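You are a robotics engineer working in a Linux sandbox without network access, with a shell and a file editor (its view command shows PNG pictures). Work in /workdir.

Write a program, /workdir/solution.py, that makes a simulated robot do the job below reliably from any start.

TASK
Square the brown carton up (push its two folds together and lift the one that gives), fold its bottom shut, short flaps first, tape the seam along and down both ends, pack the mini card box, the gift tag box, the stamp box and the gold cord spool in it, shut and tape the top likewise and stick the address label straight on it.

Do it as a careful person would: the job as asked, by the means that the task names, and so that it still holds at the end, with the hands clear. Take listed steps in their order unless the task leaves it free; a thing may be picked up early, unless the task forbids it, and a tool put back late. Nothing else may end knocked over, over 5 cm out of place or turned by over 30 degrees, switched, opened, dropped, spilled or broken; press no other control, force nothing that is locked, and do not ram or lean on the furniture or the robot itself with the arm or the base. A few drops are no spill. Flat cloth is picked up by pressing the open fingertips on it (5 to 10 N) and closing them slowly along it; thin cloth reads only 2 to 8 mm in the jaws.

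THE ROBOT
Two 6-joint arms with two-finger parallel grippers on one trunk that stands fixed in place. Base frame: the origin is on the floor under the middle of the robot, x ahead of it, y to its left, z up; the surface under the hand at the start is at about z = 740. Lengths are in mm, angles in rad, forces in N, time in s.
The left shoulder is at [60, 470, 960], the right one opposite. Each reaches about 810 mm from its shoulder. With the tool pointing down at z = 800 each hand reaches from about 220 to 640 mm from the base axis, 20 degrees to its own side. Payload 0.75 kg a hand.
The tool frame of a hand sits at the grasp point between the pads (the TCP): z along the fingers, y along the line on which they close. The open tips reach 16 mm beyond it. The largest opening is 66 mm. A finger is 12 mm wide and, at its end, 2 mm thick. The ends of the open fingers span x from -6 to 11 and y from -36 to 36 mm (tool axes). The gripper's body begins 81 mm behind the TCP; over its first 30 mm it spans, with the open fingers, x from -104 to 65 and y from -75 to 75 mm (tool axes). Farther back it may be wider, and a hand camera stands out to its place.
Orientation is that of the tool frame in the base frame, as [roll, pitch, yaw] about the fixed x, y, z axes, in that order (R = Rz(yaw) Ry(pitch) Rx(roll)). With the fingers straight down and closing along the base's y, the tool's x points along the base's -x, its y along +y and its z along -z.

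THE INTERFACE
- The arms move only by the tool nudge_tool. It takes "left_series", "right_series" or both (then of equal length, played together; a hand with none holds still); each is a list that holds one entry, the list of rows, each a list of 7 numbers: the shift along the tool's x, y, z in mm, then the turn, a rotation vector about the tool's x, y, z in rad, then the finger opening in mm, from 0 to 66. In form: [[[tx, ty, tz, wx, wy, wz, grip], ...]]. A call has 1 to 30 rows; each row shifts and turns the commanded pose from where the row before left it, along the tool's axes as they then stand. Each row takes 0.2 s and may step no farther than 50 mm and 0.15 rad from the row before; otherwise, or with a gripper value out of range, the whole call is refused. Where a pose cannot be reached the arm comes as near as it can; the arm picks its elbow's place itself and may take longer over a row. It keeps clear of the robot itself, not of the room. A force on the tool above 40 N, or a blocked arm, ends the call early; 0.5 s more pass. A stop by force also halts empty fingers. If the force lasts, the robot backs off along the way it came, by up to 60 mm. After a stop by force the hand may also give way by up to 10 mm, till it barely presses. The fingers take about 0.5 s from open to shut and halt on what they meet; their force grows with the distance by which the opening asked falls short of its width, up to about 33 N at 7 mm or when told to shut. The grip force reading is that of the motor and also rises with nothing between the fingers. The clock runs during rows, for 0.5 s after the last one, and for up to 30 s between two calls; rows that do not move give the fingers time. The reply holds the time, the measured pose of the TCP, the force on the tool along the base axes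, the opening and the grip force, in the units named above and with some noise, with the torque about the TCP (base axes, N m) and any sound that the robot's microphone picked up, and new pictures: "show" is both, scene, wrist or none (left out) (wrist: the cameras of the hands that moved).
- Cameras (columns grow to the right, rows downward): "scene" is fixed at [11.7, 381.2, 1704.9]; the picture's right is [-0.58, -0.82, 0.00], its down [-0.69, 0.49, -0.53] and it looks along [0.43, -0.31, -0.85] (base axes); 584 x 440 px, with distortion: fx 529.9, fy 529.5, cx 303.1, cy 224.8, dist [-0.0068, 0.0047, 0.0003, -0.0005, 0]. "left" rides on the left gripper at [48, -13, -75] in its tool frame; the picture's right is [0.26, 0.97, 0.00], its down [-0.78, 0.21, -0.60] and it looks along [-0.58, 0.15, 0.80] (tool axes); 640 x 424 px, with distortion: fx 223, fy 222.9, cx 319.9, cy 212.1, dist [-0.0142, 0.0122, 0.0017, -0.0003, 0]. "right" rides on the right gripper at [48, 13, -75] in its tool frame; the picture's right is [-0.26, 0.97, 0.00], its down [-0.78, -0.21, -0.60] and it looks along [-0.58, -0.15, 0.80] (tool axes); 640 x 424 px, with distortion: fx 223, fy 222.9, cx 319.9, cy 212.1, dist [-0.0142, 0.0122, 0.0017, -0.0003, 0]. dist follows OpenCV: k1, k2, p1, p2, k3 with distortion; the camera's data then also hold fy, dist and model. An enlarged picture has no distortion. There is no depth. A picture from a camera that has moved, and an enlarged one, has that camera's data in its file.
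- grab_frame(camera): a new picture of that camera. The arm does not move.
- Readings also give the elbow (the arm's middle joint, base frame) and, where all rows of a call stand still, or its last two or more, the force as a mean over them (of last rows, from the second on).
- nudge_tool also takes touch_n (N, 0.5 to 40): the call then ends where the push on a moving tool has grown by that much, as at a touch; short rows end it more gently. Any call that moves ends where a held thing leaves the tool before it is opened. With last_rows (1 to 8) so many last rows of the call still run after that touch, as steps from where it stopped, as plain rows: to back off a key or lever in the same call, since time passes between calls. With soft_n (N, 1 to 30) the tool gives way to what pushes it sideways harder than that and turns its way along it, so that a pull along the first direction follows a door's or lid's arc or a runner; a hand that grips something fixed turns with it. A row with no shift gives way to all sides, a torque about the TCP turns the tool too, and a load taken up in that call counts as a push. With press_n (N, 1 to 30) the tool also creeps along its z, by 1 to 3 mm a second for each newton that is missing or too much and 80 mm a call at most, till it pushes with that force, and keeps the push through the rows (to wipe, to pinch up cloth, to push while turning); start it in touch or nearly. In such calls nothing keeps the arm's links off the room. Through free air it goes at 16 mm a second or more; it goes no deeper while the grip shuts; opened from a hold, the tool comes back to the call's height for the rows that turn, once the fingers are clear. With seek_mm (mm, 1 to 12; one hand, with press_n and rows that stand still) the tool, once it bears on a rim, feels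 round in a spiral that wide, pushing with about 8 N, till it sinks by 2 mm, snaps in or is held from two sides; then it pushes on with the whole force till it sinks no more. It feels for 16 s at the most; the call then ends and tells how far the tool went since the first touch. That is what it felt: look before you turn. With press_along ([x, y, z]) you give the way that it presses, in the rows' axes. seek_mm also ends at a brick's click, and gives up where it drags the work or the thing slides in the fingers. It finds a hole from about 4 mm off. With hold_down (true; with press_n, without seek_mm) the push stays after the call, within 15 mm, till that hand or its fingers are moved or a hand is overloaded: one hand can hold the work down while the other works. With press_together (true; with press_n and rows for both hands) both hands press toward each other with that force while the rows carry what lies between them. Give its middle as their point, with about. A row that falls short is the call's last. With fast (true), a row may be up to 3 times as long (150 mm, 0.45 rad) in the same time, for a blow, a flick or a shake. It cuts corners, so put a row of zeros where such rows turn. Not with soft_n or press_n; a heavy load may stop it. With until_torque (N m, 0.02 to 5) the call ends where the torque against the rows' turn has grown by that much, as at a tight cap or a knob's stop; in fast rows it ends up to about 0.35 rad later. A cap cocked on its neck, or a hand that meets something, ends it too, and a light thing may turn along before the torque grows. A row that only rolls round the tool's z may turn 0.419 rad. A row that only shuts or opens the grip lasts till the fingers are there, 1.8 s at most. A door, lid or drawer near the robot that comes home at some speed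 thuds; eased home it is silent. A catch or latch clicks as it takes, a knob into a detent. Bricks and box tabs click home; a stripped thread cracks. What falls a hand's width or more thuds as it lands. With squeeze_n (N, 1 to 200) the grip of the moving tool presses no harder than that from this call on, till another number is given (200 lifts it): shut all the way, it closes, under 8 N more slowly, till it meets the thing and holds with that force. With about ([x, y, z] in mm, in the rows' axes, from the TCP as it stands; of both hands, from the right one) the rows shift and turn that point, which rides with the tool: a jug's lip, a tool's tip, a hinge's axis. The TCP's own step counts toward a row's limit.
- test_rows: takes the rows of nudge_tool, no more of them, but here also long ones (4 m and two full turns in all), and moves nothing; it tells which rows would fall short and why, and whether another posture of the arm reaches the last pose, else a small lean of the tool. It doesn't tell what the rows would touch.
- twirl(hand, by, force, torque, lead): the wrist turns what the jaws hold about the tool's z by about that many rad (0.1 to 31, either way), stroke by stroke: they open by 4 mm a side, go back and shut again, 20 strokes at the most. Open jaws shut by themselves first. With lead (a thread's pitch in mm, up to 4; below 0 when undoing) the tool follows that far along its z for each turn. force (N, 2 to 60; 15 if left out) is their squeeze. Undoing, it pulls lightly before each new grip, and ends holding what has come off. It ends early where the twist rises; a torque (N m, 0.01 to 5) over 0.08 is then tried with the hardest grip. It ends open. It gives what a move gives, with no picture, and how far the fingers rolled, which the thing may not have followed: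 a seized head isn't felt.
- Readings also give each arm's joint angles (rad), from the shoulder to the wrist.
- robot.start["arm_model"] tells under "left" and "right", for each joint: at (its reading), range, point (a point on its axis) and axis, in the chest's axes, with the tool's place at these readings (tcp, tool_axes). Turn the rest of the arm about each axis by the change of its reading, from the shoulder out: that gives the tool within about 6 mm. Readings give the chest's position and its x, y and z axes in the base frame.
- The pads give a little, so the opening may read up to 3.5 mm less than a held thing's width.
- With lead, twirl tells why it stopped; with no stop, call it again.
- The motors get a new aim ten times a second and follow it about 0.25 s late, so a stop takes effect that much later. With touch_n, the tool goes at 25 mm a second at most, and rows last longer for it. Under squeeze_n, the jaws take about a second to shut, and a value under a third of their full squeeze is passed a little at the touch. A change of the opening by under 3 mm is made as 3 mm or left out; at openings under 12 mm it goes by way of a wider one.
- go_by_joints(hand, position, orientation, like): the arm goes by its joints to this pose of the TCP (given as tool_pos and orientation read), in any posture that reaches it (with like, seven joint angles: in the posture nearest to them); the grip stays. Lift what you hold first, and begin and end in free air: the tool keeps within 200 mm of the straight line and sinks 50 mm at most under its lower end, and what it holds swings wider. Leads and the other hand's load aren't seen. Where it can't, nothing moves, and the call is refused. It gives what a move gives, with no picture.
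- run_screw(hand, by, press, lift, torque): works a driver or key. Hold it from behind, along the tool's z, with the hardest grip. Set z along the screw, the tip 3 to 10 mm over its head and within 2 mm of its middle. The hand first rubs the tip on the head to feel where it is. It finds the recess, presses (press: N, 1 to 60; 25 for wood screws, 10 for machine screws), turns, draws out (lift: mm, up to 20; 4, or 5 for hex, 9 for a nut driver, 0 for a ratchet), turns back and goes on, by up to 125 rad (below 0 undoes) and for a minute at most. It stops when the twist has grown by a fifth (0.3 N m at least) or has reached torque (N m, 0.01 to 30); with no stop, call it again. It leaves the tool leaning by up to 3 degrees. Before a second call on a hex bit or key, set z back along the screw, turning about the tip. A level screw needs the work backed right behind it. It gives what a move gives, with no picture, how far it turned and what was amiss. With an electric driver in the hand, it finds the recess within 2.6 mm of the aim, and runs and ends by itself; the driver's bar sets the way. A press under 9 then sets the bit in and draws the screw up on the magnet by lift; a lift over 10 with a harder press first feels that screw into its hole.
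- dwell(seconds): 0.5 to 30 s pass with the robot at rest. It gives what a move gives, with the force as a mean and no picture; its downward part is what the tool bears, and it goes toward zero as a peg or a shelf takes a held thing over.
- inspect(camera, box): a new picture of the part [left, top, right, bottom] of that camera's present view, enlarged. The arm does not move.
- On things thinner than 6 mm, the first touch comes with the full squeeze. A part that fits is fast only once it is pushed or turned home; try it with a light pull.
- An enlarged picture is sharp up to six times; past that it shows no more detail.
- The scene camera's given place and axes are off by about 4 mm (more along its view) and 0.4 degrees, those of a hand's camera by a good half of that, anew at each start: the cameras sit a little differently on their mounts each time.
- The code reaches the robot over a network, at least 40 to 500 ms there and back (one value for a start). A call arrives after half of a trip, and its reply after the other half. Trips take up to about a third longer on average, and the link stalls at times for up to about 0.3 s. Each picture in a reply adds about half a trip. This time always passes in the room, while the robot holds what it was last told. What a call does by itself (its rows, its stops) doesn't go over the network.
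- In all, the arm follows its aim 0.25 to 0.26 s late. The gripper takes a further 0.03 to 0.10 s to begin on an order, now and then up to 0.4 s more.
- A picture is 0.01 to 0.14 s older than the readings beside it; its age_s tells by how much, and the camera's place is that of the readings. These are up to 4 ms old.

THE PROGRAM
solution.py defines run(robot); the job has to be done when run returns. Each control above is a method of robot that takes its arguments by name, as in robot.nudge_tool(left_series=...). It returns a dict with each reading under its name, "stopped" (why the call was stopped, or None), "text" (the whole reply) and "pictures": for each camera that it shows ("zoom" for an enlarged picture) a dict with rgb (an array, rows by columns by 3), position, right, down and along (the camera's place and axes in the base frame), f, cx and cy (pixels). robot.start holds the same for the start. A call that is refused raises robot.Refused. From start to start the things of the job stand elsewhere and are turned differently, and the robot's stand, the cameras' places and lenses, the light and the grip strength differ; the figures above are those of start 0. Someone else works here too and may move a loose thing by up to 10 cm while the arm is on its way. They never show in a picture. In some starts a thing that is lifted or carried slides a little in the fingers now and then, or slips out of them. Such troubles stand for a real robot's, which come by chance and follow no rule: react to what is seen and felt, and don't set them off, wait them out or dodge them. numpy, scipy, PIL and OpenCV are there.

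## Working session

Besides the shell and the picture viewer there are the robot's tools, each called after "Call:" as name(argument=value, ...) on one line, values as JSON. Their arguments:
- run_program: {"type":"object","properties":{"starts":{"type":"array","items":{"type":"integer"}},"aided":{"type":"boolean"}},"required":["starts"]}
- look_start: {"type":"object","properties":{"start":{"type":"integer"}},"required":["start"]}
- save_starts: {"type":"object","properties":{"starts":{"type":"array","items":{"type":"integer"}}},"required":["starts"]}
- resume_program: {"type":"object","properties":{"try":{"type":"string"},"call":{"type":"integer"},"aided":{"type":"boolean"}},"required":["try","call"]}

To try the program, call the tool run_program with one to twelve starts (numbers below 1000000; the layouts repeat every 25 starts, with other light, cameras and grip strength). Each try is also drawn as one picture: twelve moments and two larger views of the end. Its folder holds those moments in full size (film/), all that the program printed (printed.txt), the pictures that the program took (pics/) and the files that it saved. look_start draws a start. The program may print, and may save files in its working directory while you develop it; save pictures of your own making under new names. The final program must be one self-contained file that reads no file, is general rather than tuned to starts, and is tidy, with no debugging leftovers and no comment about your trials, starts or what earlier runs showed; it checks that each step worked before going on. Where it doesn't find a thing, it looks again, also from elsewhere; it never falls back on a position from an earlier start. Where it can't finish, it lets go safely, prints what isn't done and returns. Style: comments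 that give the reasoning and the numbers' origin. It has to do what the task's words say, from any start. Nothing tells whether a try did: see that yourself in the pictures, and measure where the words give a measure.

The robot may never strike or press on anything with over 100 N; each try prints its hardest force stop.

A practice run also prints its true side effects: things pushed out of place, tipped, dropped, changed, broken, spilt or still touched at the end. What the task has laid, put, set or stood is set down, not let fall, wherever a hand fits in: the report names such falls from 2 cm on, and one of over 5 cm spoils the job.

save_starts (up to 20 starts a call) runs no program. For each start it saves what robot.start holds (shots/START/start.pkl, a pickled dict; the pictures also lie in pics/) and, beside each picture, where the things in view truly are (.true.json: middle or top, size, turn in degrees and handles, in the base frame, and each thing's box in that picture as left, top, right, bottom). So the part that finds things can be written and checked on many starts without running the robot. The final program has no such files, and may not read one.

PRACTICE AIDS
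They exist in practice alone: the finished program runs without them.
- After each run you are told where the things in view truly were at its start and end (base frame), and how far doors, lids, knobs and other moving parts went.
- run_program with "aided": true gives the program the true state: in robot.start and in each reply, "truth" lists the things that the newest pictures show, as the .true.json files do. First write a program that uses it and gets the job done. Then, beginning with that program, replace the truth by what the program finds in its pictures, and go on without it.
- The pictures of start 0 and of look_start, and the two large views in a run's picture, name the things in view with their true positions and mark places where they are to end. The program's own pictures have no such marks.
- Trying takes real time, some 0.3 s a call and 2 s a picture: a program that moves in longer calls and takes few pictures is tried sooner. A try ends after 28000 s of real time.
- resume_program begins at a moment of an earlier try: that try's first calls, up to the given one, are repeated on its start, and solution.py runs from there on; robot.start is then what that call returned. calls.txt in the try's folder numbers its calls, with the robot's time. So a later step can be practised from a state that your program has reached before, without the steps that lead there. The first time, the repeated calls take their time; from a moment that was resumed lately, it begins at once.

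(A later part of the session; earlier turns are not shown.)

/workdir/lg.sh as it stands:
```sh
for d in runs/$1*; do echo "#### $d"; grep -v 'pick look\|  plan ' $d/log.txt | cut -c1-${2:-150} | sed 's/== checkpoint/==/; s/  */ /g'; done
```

```bash
cd /workdir && sh lg.sh 080 190 | grep -v "^ fit\|seek\|located" | sed 's/; the commanded pose is now the measured one//' | grep -v "^stopped" | awk '/^####/{n=0} {n++} n<42'
```

```text
#### runs/080_start28
== 0 survey 
carton [46] K[482 -10 750] hd -99 up[0 57 0] skew 2 F0[0,0,0,0] err 10
carton [51] K[481 -11 752] hd -99 up[0 57 0] skew 2 F0[0,0,0,0] err 13 TRUE K[482 -2 747] hd -98 up[0 57 0] skew 2 F0[0,0,0,0] F1[0,?,?,?]
== 51 square_up 
 room [494. 68.] -98.98 0.93 -> [494. 68.] -98.98 0.93 1.54
 square 0.62 z[ 0.7 -0.11 -0.71] y[-0.7 0.11 -0.71] (-105,0,-10,1)
 unmoved carton 0.76 [-1. 1. -0.] 0.25
 floor 3.92 1.56
 down [ 22.72 -123.93 3.94]
 [call 61] stopped in row 5 (right hand): the force on the tool passed its limit at 42 N (the readings are from after the stop)
Trouble: an arm met something that it should not have.
carton [68] K[488 -18 753] hd -102 up[0 57 0] skew 2 F0[0,0,0,0] err 15 TRUE K[490 -10 747] hd -101 up[0 57 0] skew 2 F0[0,0,-1,0] F1[0,?,?,?]
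carton [74] K[489 -18 753] hd -102 up[0 57 0] skew 2 F0[0,0,0,0] err 14 TRUE K[490 -10 747] hd -101 up[0 57 0] skew 2 F0[0,0,-1,0] F1[0,?,?,?]
== 74 square_up 
 room [505. 60.] -101.75 4.65 -> [485. 68.] -82.00 0.96 1.82
 slide 0.31 (left,z[ 0. 0. -1.] y[0. 1. 0.]) (right,z[ 0. 0. -1.] y[0. 1. 0.])
 unmoved carton 0.43 [-0. 1. -1.] 0.13
carton [86] K[520 -27 750] hd -98 up[0 57 0] skew 2 F0[0,0,0,0] err 12 TRUE K[522 -19 746] hd -97 up[0 57 0] skew 2 F0[0,0,-1,0] F1[0,0,?,?]
 square 0.60 z[ 0.7 -0.1 -0.71] y[ 0.7 -0.1 0.71] (-105,0,-10,1)
 unmoved carton 0.73 [-1. 1. 1.] 0.53
 floor 23.89 30.41
 down [ 26.5 -125.69 5.86]
 [call 95] stopped in row 7 (right hand): the force on the tool passed its limit at 44 N (the readings are from after the stop)
Trouble: an arm met something that it should not have.
carton [102] K[519 -27 753] hd -98 up[0 57 -1] skew 2 F0[0,0,0,0] err 14 TRUE K[522 -19 747] hd -97 up[0 57 0] skew 2 F0[0,0,-1,0] F1[0,?,?,?]
carton [107] K[520 -28 753] hd -98 up[0 57 -1] skew 2 F0[0,0,0,0] err 15 TRUE K[522 -19 746] hd -97 up[0 57 0] skew 2 F0[0,0,-1,0] F1[0,0,?,?]
== 107 square_up 
 room [532. 51.] -98.19 8.31 -> [485. 75.] -82.00 1.05 1.74
 slide 0.33 (left,z[ 0. 0. -1.] y[0. 1. 0.]) (right,z[ 0. 0. -1.] y[0. 1. 0.])
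 unmoved carton 0.43 [-1. 1. -1.] 0.25
carton [119] K[511 -11 750] hd -89 up[0 57 0] skew 2 F0[0,0,0,0] err 13 TRUE K[512 -3 747] hd -88 up[0 57 0] skew 2 F0[0,0,0,0] F1[0,?,?,?]
 square 0.56 z[ 0.71 0.01 -0.71] y[0.71 0.01 0.71] (-105,0,-10,1)
 unmoved carton 0.72 [-0. 0. 0.] 0.34
 floor 16.90 23.59
 down [ 25.88 -128.14 -0.59]
carton [142] K[512 -6 751] hd -90 up[0 57 -1] skew 2 F0[0,0,0,0] err 14 TRUE K[513 3 747] hd -89 up[0 57 0] skew 2 F0[0,0,0,0] F1[0,0,?,?]
carton [147] K[512 -6 752] hd -90 up[0 57 -1] skew 2 F0[0,0,0,0] err 14 TRUE K[513 3 747] hd -89 up[0 57 0] skew 2 F0[0,0,0,0] F1[0,?,?,?]
== 147 square_up 
 room [511. 74.] -89.75 0.58 -> [511. 74.] -89.75 0.58 1.15
 square 0.57 z[ 0.71 0. -0.71] y[0.71 0. 0.71] (-105,0,-10,1)
#### runs/080_start45
== 0 survey 
carton [46] K[429 -51 749] hd -90 up[0 57 0] skew 2 F0[0,0,0,0] err 5
carton [51] K[429 -50 749] hd -90 up[0 57 0] skew 2 F0[0,0,0,0] err 5
== 51 square_up 
 room [429. 30.] -90.16 13.58 -> [500. 38.] -98.00 1.66 2.40
 slide 0.36 (left,z[ 0. 0. -1.] y[0. 1. 0.]) (right,z[ 0. 0. -1.] y[0. 1. 0.])
 unmoved carton 0.72 [-1. -1. 1.] 0.18
carton [63] K[491 -39 748] hd -97 up[0 57 0] skew 2 F0[0,0,0,0] err 5
 square 0.74 z[ 0.7 -0.09 -0.71] y[ 0.7 -0.09 0.71] (-105,7,-10,1)
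 unmoved carton 0.87 [-0. -1. 0.] 0.26
 floor 1.81 2.44
 down [ 22.68 -123.96 2.62]
 [call 72] stopped in row 6 (right hand): the force on the tool passed its limit at 42 N (the readings are from after the stop)
Trouble: an arm met something that it should not have.
carton [79] K[502 -44 749] hd -99 up[0 57 0] skew 2 F0[0,0,0,0] err 5
carton [84] K[502 -44 749] hd -99 up[0 57 0] skew 3 F0[0,0,0,0] err 5
== 84 square_up 
 room [515. 35.] -99.25 1.29 -> [515. 35.] -99.25 1.29 2.04
 square 0.75 z[ 0.7 -0.11 -0.71] y[ 0.7 -0.11 0.71] (-105,7,-10,1)
 unmoved carton 0.87 [ 0. -0. 0.] 0.20
 floor 23.37 29.32
 down [ 25.75 -126.2 5.66]
 [call 93] stopped in row 6 (right hand): the force on the tool passed its limit at 46 N (the readings are from after the stop)
Trouble: an arm met something that it should not have.
carton [100] K[502 -44 749] hd -99 up[0 57 0] skew 2 F0[0,0,0,0] err 5
carton [105] K[503 -44 749] hd -99 up[0 57 0] skew 3 F0[0,0,0,0] err 5
== 105 square_up 
 room [516. 35.] -99.26 1.31 -> [516. 35.] -99.26 1.31 2.05
 square 0.75 z[ 0.7 -0.11 -0.71] y[ 0.7 -0.11 0.71] (-105,7,-10,1)
 unmoved carton 0.88 [ 0. -0. -0.] 0.23
 floor 17.92 22.19
 down [ 27.73 -128.56 -1.22]
 [call 114] stopped in row 7 (right hand): the force on the tool passed its limit at 43 N (the readings are from after the stop)
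Trouble: an arm met something that it should not have.
carton [121] K[502 -44 749] hd -99 up[0 57 0] skew 2 F0[0,0,-1,0] err 5
carton [126] K[503 -44 749] hd -99 up[0 57 0] skew 2 F0[0,0,-1,0] err 5
== 126 square_up 
 room [516. 35.] -99.26 1.31 -> [516. 35.] -99.26 1.31 2.06
 square 0.75 z[ 0.7 -0.11 -0.71] y[ 0.7 -0.11 0.71] (-105,7,-10,1)
 unmoved carton 0.87 [-1. -0. -0.] 0.22
```

```bash
cd /workdir; wc -l src/*.py; cat b.sh
```

```text
   110 src/a_geom.py
    89 src/b_kin.py
   267 src/c_rig.py
   166 src/d_cal.py
   198 src/e_plan.py
   191 src/f_things.py
   294 src/g_see.py
  1079 src/h_job.py
    34 src/x_cal.py
    75 src/x_dev.py
    34 src/x_exp.py
     7 src/x_main.py
    32 src/x_sag.py
    93 src/x_truth.py
  2669 total
python3 build.py a_geom.py b_kin.py c_rig.py d_cal.py e_plan.py f_things.py g_see.py h_job.py x_dev.py x_truth.py x_exp.py x_main.py
```

```bash
cd /workdir; cat src/a_geom.py src/b_kin.py src/c_rig.py
```

```text
import copy
from collections import Counter, namedtuple

import cv2
import numpy as np
from scipy import ndimage
from scipy.optimize import least_squares
from scipy.spatial.distance import cdist
from scipy.spatial.transform import Rotation

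# ---------------------------------------------------------------------------
# Geometry. A pose is a 4 x 4 matrix in the base frame; lengths are in mm.
# ---------------------------------------------------------------------------
X, Y, Z = np.eye(3)
HERE = np.eye(4)
DEG = np.pi / 180
HANDS = ("left", "right")
CAMERAS = HANDS + ("scene",)


class Trouble(Exception):
    """A step that could not be done."""


def unit(v):
    v = np.asarray(v, float)
    return v / np.linalg.norm(v)


def rot(v):
    """Matrix of a rotation vector."""
    return cv2.Rodrigues(np.asarray(v, float).reshape(3, 1))[0]


def rotvec(R):
    return Rotation.from_matrix(R).as_rotvec()


def pose(p=(0, 0, 0), R=None):
    T = np.eye(4)
    T[:3, 3] = p
    if R is not None:
        T[:3, :3] = R
    return T


def inv(T):
    return pose(-T[:3, :3].T @ T[:3, 3], T[:3, :3].T)


def at(T, P):
    """Points given in the frame T, in the frame that T is given in."""
    return np.asarray(P, float) @ T[:3, :3].T + T[:3, 3]


def shifted(T, d):
    return pose(d) @ T


def turn_about(point, v):
    R = rot(v)
    return pose(np.asarray(point, float) - R @ point, R)


def axes(z, x=None, y=None):
    """Rotation with this z axis and with x (or y) as near as can be to the given way."""
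    z = unit(z)
    if x is not None:
        x = unit(np.asarray(x, float) - z * (z @ x))
        return np.column_stack([x, np.cross(z, x), z])
    y = unit(np.asarray(y, float) - z * (z @ y))
    return np.column_stack([np.cross(y, z), y, z])


def blend(A, B, s):
    R = A[:3, :3] @ rot(s * rotvec(A[:3, :3].T @ B[:3, :3]))
    return pose(A[:3, 3] + s * (B[:3, 3] - A[:3, 3]), R)


def gap(A, B):
    """Distance and angle between two poses."""
    return np.linalg.norm(A[:3, 3] - B[:3, 3]), np.linalg.norm(rotvec(A[:3, :3].T @ B[:3, :3]))


def wrap(a):
    return (a + np.pi) % (2 * np.pi) - np.pi


def heading(v):
    return np.arctan2(v[1], v[0])


def level(angle):
    return np.array([np.cos(angle), np.sin(angle), 0.0])


def rx(a):
    c, s = np.cos(a), np.sin(a)
    return np.array([[1, 0, 0], [0, c, -s], [0, s, c]])


def ry(a):
    c, s = np.cos(a), np.sin(a)
    return np.array([[c, 0, s], [0, 1, 0], [-s, 0, c]])


def rz(a):
    c, s = np.cos(a), np.sin(a)
    return np.array([[c, -s, 0], [s, c, 0], [0, 0, 1]])


class Chain:
    """One arm: waist, shoulder, elbow and a wrist whose three axes meet in a point.

    Its angles are those of the readings without the unused third one; waist, forearm roll and
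    tool roll are signed so that the same formulas serve both arms.
    """

    def __init__(self, model, chest):
        used = [0, 1, 3, 4, 5, 6]
        point = np.array(model["point"])[used] + chest
        self.side = 1 if point[0][1] > 0 else -1
        self.sign = np.array([-self.side, 1, 1, -self.side, 1, -self.side])
        self.limit = np.sort(np.array(model["range"])[used] * self.sign[:, None], axis=1)
        self.shoulder = point[1]
        upper = point[2] - point[1]
        self.upper = np.linalg.norm(upper)
        self.fore = np.linalg.norm(point[4] - point[2])
        self.hand = np.linalg.norm(np.array(model["tcp"]) + chest - point[4])
        q = self.angles(model["at"])
        self.crook = np.arctan2(upper @ level(q[0]), upper[2]) - q[1]

    def angles(self, reading):
        return np.array(reading)[[0, 1, 3, 4, 5, 6]] * self.sign

    def reading(self, q):
        return np.insert(q * self.sign, 2, 0.0).tolist()

    def links(self, q):
        """Elbow, wrist, the six joint axes and the tool's pose."""
        R0 = rz(q[0])
        elbow = self.shoulder + self.upper * (R0 @ ry(q[1] + self.crook)[:, 2])
        R2 = R0 @ ry(q[1] + q[2])
        wrist = elbow + self.fore * R2[:, 2]
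        R4 = R2 @ rz(q[3]) @ ry(q[4])
        R = R4 @ rz(q[5])
        joint_axes = np.array([Z, R0[:, 1], R0[:, 1], R2[:, 2], R4[:, 1], R[:, 2]])
        return elbow, wrist, joint_axes, pose(wrist + self.hand * R[:, 2], R)

    def forward(self, q):
        return self.links(q)[3]

    def jacobian(self, q):
        elbow, wrist, a, T = self.links(q)
        arms = T[:3, 3] - np.array([self.shoulder, self.shoulder, elbow, wrist, wrist, wrist])
        return np.vstack([np.cross(a, arms).T, a.T])

    def inverse(self, T, near=None, flip=None):
        """Angles for a tool pose (elbow up); a pose out of reach gives the stretched arm.

        Of the two wrist postures it takes the one nearer to `near`, or the one named by `flip`.
        """
        w = T[:3, 3] - self.hand * T[:3, 2] - self.shoulder
        waist = np.arctan2(w[1], w[0])
        d = np.linalg.norm(w)
        bend = np.arccos(np.clip((d * d - self.upper ** 2 - self.fore ** 2) / (2 * self.upper * self.fore), -1, 1))
        lean = np.arctan2(np.hypot(w[0], w[1]), w[2]) - np.arctan2(
            self.fore * np.sin(bend), self.upper + self.fore * np.cos(bend))
        M = (rz(waist) @ ry(lean + bend)).T @ T[:3, :3]
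        found = []
        for s in ((1, -1) if flip is None else (-1,) if flip else (1,)):
            q = np.array([waist, lean - self.crook, bend + self.crook, np.arctan2(s * M[1, 2], s * M[0, 2]),
                          s * np.arccos(np.clip(M[2, 2], -1, 1)), np.arctan2(s * M[2, 1], -s * M[2, 0])])
            if near is not None:
                q[[3, 5]] = near[[3, 5]] + wrap(q[[3, 5]] - near[[3, 5]])
            found.append(q)
        return found[0] if near is None else min(found, key=lambda q: np.abs(q - near).sum())

    def weight(self, q, load=None):
        """Torque of gravity about each joint (N m); load is (kg, point in the tool frame)."""
        elbow, wrist, a, T = self.links(q)
        s = self.shoulder
        # Masses (kg) of an arm of this build, each with the last joint that carries it.
        parts = [(0.8, s + 0.7 * (elbow - s), 1), (0.8, elbow + 0.35 * (wrist - elbow), 2),
                 (0.3, elbow + 0.85 * (wrist - elbow), 3), (0.4, wrist + 45 * T[:3, 2], 4),
                 (0.7, wrist + 115 * T[:3, 2] - 10 * T[:3, 0], 5)]
        if load is not None:
            parts.append((load[0], at(T, load[1]), 5))
        pivots = np.array([s, s, elbow, wrist, wrist, wrist])
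        torque = np.zeros(6)
        for mass, centre, last in parts:
            d = centre - pivots[:last + 1]
            torque[:last + 1] += 9.81e-3 * mass * (d[:, 0] * a[:last + 1, 1] - d[:, 1] * a[:last + 1, 0])
        return torque

    def room(self, q):
        """How far (rad) the angles are from the nearest joint stop or from the stretched arm."""
        return min((q - self.limit[:, 0]).min(), (self.limit[:, 1] - q).min(), q[2] - self.crook - 0.05)


# ---------------------------------------------------------------------------
# Pictures and motion.
# ---------------------------------------------------------------------------
TABLE = 740.0
ROW_S = 0.2
OPEN = 66.0
# The soft joints yield to torque (rad per N m) and trail their command by their friction (rad).
JOINT_GIVE = np.array([0.13, 0.13, 0.12, 0.9, 0.7, 2.0]) * DEG
JOINT_YIELD = np.array([0.75, 0.28, 0.25, 0.9, 0.7, 2.5]) * DEG
JOINT_DRAG = np.array([0.27, 0.6, 0.48, 0.12, 0.13, 0.28]) * DEG


def camera_pose(picture):
    u, _, vt = np.linalg.svd(np.column_stack([picture["right"], picture["down"], picture["along"]]))
    return pose(picture["position"], u @ vt)


class View:
    """A picture without distortion and the pose of its camera (x right, y down, z along)."""

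    def __init__(self, picture, T, name):
        self.T, self.name = T, name
        self.f, self.centre = float(picture["f"]), np.array([picture["cx"], picture["cy"]]) - 0.5   # counted from pixel middles
        self.rgb = np.ascontiguousarray(picture["rgb"])
        if picture.get("dist") is not None:
            K = np.array([[self.f, 0, self.centre[0]], [0, picture["fy"], self.centre[1]], [0, 0, 1]])
            even = K.copy()
            even[1, 1] = self.f
            maps = cv2.initUndistortRectifyMap(K, np.array(picture["dist"], float), None, even, self.rgb.shape[1::-1], cv2.CV_32FC1)
            self.rgb = cv2.remap(self.rgb, *maps, cv2.INTER_CUBIC, borderMode=cv2.BORDER_REPLICATE)
        self.size = np.array(self.rgb.shape[1::-1])

    @property
    def eye(self):
        return self.T[:3, 3]

    def project(self, P):
        Q = (np.asarray(P, float) - self.eye) @ self.T[:3, :3]
        return self.f * Q[..., :2] / np.maximum(Q[..., 2:], 1.0) + self.centre

    def rays(self, uv):
        xy = (np.asarray(uv, float) - self.centre) / self.f
        d = np.concatenate([xy, np.ones_like(xy[..., :1])], -1) @ self.T[:3, :3].T
        return d / np.linalg.norm(d, axis=-1, keepdims=True)

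    def hit(self, uv, height):
        """Where the rays of these pixels cross a level plane."""
        d = self.rays(uv)
        return self.eye + d * ((height - self.eye[2]) / np.minimum(d[..., 2:], -1e-3))

    def holds(self, uv, margin=2):
        return ((uv >= margin) & (uv <= self.size - 1 - margin)).all(-1)


def sample(image, uv):
    """Values of an image at pixel places of any array shape."""
    flat = np.clip(uv, -9, 9999).astype(np.float32).reshape(-1, 2)
    n = len(flat)
    grid = np.concatenate([flat, np.zeros((512 - n % 512, 2), np.float32)]).reshape(-1, 512, 2)
    values = cv2.remap(image, grid, None, cv2.INTER_LINEAR)
    return values.reshape(-1, *image.shape[2:])[:n].reshape(uv.shape[:-1] + image.shape[2:])


class Arm:
    """What is known of one arm. `aim` is where the tool should truly be, `command` what the robot holds."""

    def __init__(self, name, start):
        self.name = name
        self.chain = Chain(start["arm_model"][name], np.array(start["chest position"]))
        self.offset = np.zeros(6)       # true minus read joint angles, from the calibration
        self.mount = np.eye(4)          # the camera's true pose in its stated pose
        self.load = None                # mass (kg) and middle (tool frame) of what the hand holds
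        self.carried = None             # balls that cover it
        self.grip = OPEN
        self.read(start)
        self.resume()

    def read(self, reply):
        key = self.name + "_"
        self.read_pose = pose(reply[key + "tool_pos"], Rotation.from_euler("xyz", reply[key + "orientation"]).as_matrix())
        self.read_q = self.chain.angles(reply[key + "joint angles"])
        self.force = np.array(reply[key + "ft_force"])
        self.width = reply[key + "gripper_width"]

    def resume(self):
        """Go on from where the arm stands, as the robot does after a stop."""
        self.aim_q = self.q
        self.command = self.read_pose
        self.drag = np.zeros(6)
        self.bias = np.zeros(6)

    @property
    def q(self):
        return self.read_q + self.offset

    @property
    def now(self):
        return self.chain.forward(self.q)

    @property
    def aim(self):
        return self.chain.forward(self.aim_q)

    @property
    def flipped(self):
        """Whether the wrist is bent backward."""
        return self.aim_q[4] < 0

    def solve(self, T):
        """Angles for a tool pose, with the wrist bent the way that it is now."""
        return self.chain.inverse(T, flip=self.flipped)

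    def order(self, q):
        """The pose to command so that the joints truly come to q, in spite of sag and friction."""
        self.drag = np.clip(self.drag + 4 * (q - self.aim_q), -JOINT_DRAG, JOINT_DRAG)
        self.bias = self.bias * np.exp(-np.abs(q - self.aim_q).max())
        self.aim_q = q
        own = self.chain.weight(q)
        sag = JOINT_GIVE * own + JOINT_YIELD * (self.chain.weight(q, self.load) - own)
        return self.chain.forward(q - self.offset - sag + self.drag + self.bias)

    def pressing(self, T, force, point=(0, 0, 16)):
        """The aim that leaves the tool at T while this point of it pushes with the force (N, base frame)."""
        q = self.solve(T)
        torque = self.chain.jacobian(q).T @ np.r_[force, np.cross(T[:3, :3] @ point, force)] / 1000
        return self.chain.forward(q + JOINT_YIELD * torque)

    def row(self, q):
        step = inv(self.command) @ self.order(q)
        shift, turn = step[:3, 3], rotvec(step[:3, :3])
        cut = min(1.0, 49.0 / (np.linalg.norm(shift) + 1e-9), 0.147 / (np.linalg.norm(turn) + 1e-9))
        shift, turn = np.round(shift * cut, 1), np.round(turn * cut, 3)
        self.command = self.command @ pose(shift, rot(turn))
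        return shift.tolist() + turn.tolist() + [float(self.grip)]


class Rig:
    """The robot, moved and seen in true coordinates."""

    def __init__(self, robot):
        self.robot = robot
        self.arms = {h: Arm(h, robot.start) for h in HANDS}
        self.left, self.right = self.arms["left"], self.arms["right"]
        self.lenses = {c: {k: v for k, v in p.items() if k != "rgb"} | {"size": p["rgb"].shape[1::-1]}
                       for c, p in robot.start["pictures"].items()}
        self.scene_pose = camera_pose(self.lenses["scene"])
        self.heard = ""
        for h, arm in self.arms.items():
            arm.camera = inv(arm.read_pose) @ camera_pose(self.lenses[h])

    def call(self, control, **arguments):
        try:
            reply = getattr(self.robot, control)(**arguments)
        except self.robot.Refused as refusal:
            raise Trouble("the robot refused: %s" % refusal)
        for h, arm in self.arms.items():
            if h + "_tool_pos" in reply:
                arm.read(reply)
        self.heard += " ".join(line for line in reply["text"].split("\n") if "heard:" in line)
        return reply

    def camera(self, name):
        if name == "scene":
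            return self.scene_pose
        arm = self.arms[name]
        return arm.now @ arm.camera @ arm.mount

    def look(self, name, points=None, margin=1.15):
        """A picture; with points, enlarged (6 times at most) so that it just shows them."""
        T, lens = self.camera(name), self.lenses[name]
        if points is not None:
            Q = at(inv(T), points).reshape(-1, 3)
            uv = lens["f"] * Q[:, :2] / np.maximum(Q[:, 2:], 1.0) + [lens["cx"], lens["cy"]]
            size = np.array(lens["size"], float)
            low, high = np.clip(uv.min(0), 0, size), np.clip(uv.max(0), 0, size)
            half = size / 2 * np.clip(((high - low) / size).max() * margin, 1 / 6, 1)
            if half[0] < 0.45 * size[0]:
                middle = np.clip((low + high) / 2, half, size - half)
                box = np.round(np.r_[middle - half, middle + half]).astype(int).tolist()
                return View(self.call("inspect", camera=name, box=box)["pictures"]["zoom"], T, name)
        return View(self.call("grab_frame", camera=name)["pictures"][name], T, name)

    def play(self, joints, **options):
        """Run the arms through these true joint angles, one row each. Tells whether all rows ran."""
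        count = len(next(iter(joints.values())))
        for first in range(0, count, 30):
            series = {h + "_series": [[self.arms[h].row(q) for q in qs[first:first + 30]]] for h, qs in joints.items()}
            reply = self.call("nudge_tool", **series, **options)
            if reply["stopped"] or "out of reach" in reply["text"]:
                print("stopped:", reply["stopped"] or "out of reach")
                for h in joints:
                    self.arms[h].resume()
                    self.jump(h, self.arms[h].q)
                return False
        return True

    def move(self, speed=150.0, spin=0.6, rest=0, squeeze=None, **paths):
        """Straight moves through the given poses; both hands pass their poses at the same moments."""
        paths = {h: [self.arms[h].aim] + (list(p) if isinstance(p, list) else [p]) for h, p in paths.items()}
        legs = max(len(p) for p in paths.values())
        paths = {h: p + p[-1:] * (legs - len(p)) for h, p in paths.items()}
        steps = np.array([[gap(a, b) for a, b in zip(p, p[1:])] for p in paths.values()]).max(0)
        clock = np.r_[0, np.cumsum(np.maximum((steps / [speed, spin]).max(1), 1e-3))]
        # Every corner of a long leg gets a row of its own; short legs are run through.
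        marks = [0.0]
        for a, b in zip(clock, clock[1:]):
            if b - marks[-1] > 0.6 * ROW_S or b == clock[-1]:
                marks += np.linspace(marks[-1], b, int(np.ceil((b - marks[-1]) / ROW_S - 0.05)) + 1 or 2)[1:].tolist() or [b]
        joints = {}
        for h, path in paths.items():
            chain, q, joints[h] = self.arms[h].chain, self.arms[h].aim_q, []
            for t in marks[1:] + marks[-1:] * rest:
                k = min(np.searchsorted(clock, t - 1e-9) - 1, legs - 2)
                q = chain.inverse(blend(path[k], path[k + 1], (t - clock[k]) / (clock[k + 1] - clock[k])), q)
                joints[h].append(q)
        return self.play(joints, **({} if squeeze is None else {"squeeze_n": squeeze}))

    def rows_of(self, rest=0, pace=0.45, **ways):
        """Postures, one a row, that take the arms through these true joint angles and end together."""
        joints = {}
        for h, way in ways.items():
            arm, joints[h] = self.arms[h], []
            for a, b in zip([arm.aim_q] + way, way):
                poses = [arm.chain.forward(k) for k in np.linspace(a, b, 9)]
                far, turn = np.array([gap(*pair) for pair in zip(poses, poses[1:])]).max(0) * 8
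                count = max(np.abs(b - a).max() / (2 * pace * ROW_S), far / (100 * pace), turn / (0.3 * pace))
                joints[h] += list(np.linspace(a, b, int(count) + 3)[1:])
        count = max(len(qs) for qs in joints.values()) + 1 + rest
        return {h: qs + qs[-1:] * (count - len(qs)) for h, qs in joints.items()}

    def jump(self, hand, q):
        """Let the robot plan the way to these true joint angles; this may change the wrist posture."""
        arm = self.arms[hand]
        arm.bias = np.zeros(6)
        T = arm.order(q)
        try:
            reply = self.call("go_by_joints", hand=hand, position=T[:3, 3].tolist(), like=arm.chain.reading(q - arm.offset),
                              orientation=Rotation.from_matrix(T[:3, :3]).as_euler("xyz").tolist())
        except Trouble as refusal:
            reply = {"stopped": str(refusal)}
        if reply["stopped"]:
            print("stopped:", reply["stopped"])
            arm.resume()
            return False
        arm.command = T
        arm.aim_q = arm.chain.inverse(arm.aim, arm.q)
        return True

    def settle(self, *hands, tolerance=1.2, tries=3):
        """In free air, trim the commands till the tools stand at their aims."""
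        for _ in range(tries):
            late = [self.arms[h] for h in hands if gap(self.arms[h].now, self.arms[h].aim) @ np.array([1, 100]) > tolerance + 0.5]
            if not late:
                return
            for arm in late:
                error = arm.aim_q - arm.q
                error[np.abs(error) < 0.0012] = 0
                arm.bias = arm.bias + 0.8 * error
                arm.drag = np.where(error == 0, arm.drag, np.sign(error) * JOINT_DRAG)
            self.play({arm.name: [arm.aim_q] * 3 for arm in late})

    def fingers(self, squeeze=None, rows=4, **widths):
        for h, width in widths.items():
            self.arms[h].grip = width
        self.play({h: [self.arms[h].aim_q] * rows for h in widths}, **({} if squeeze is None else {"squeeze_n": squeeze}))
```

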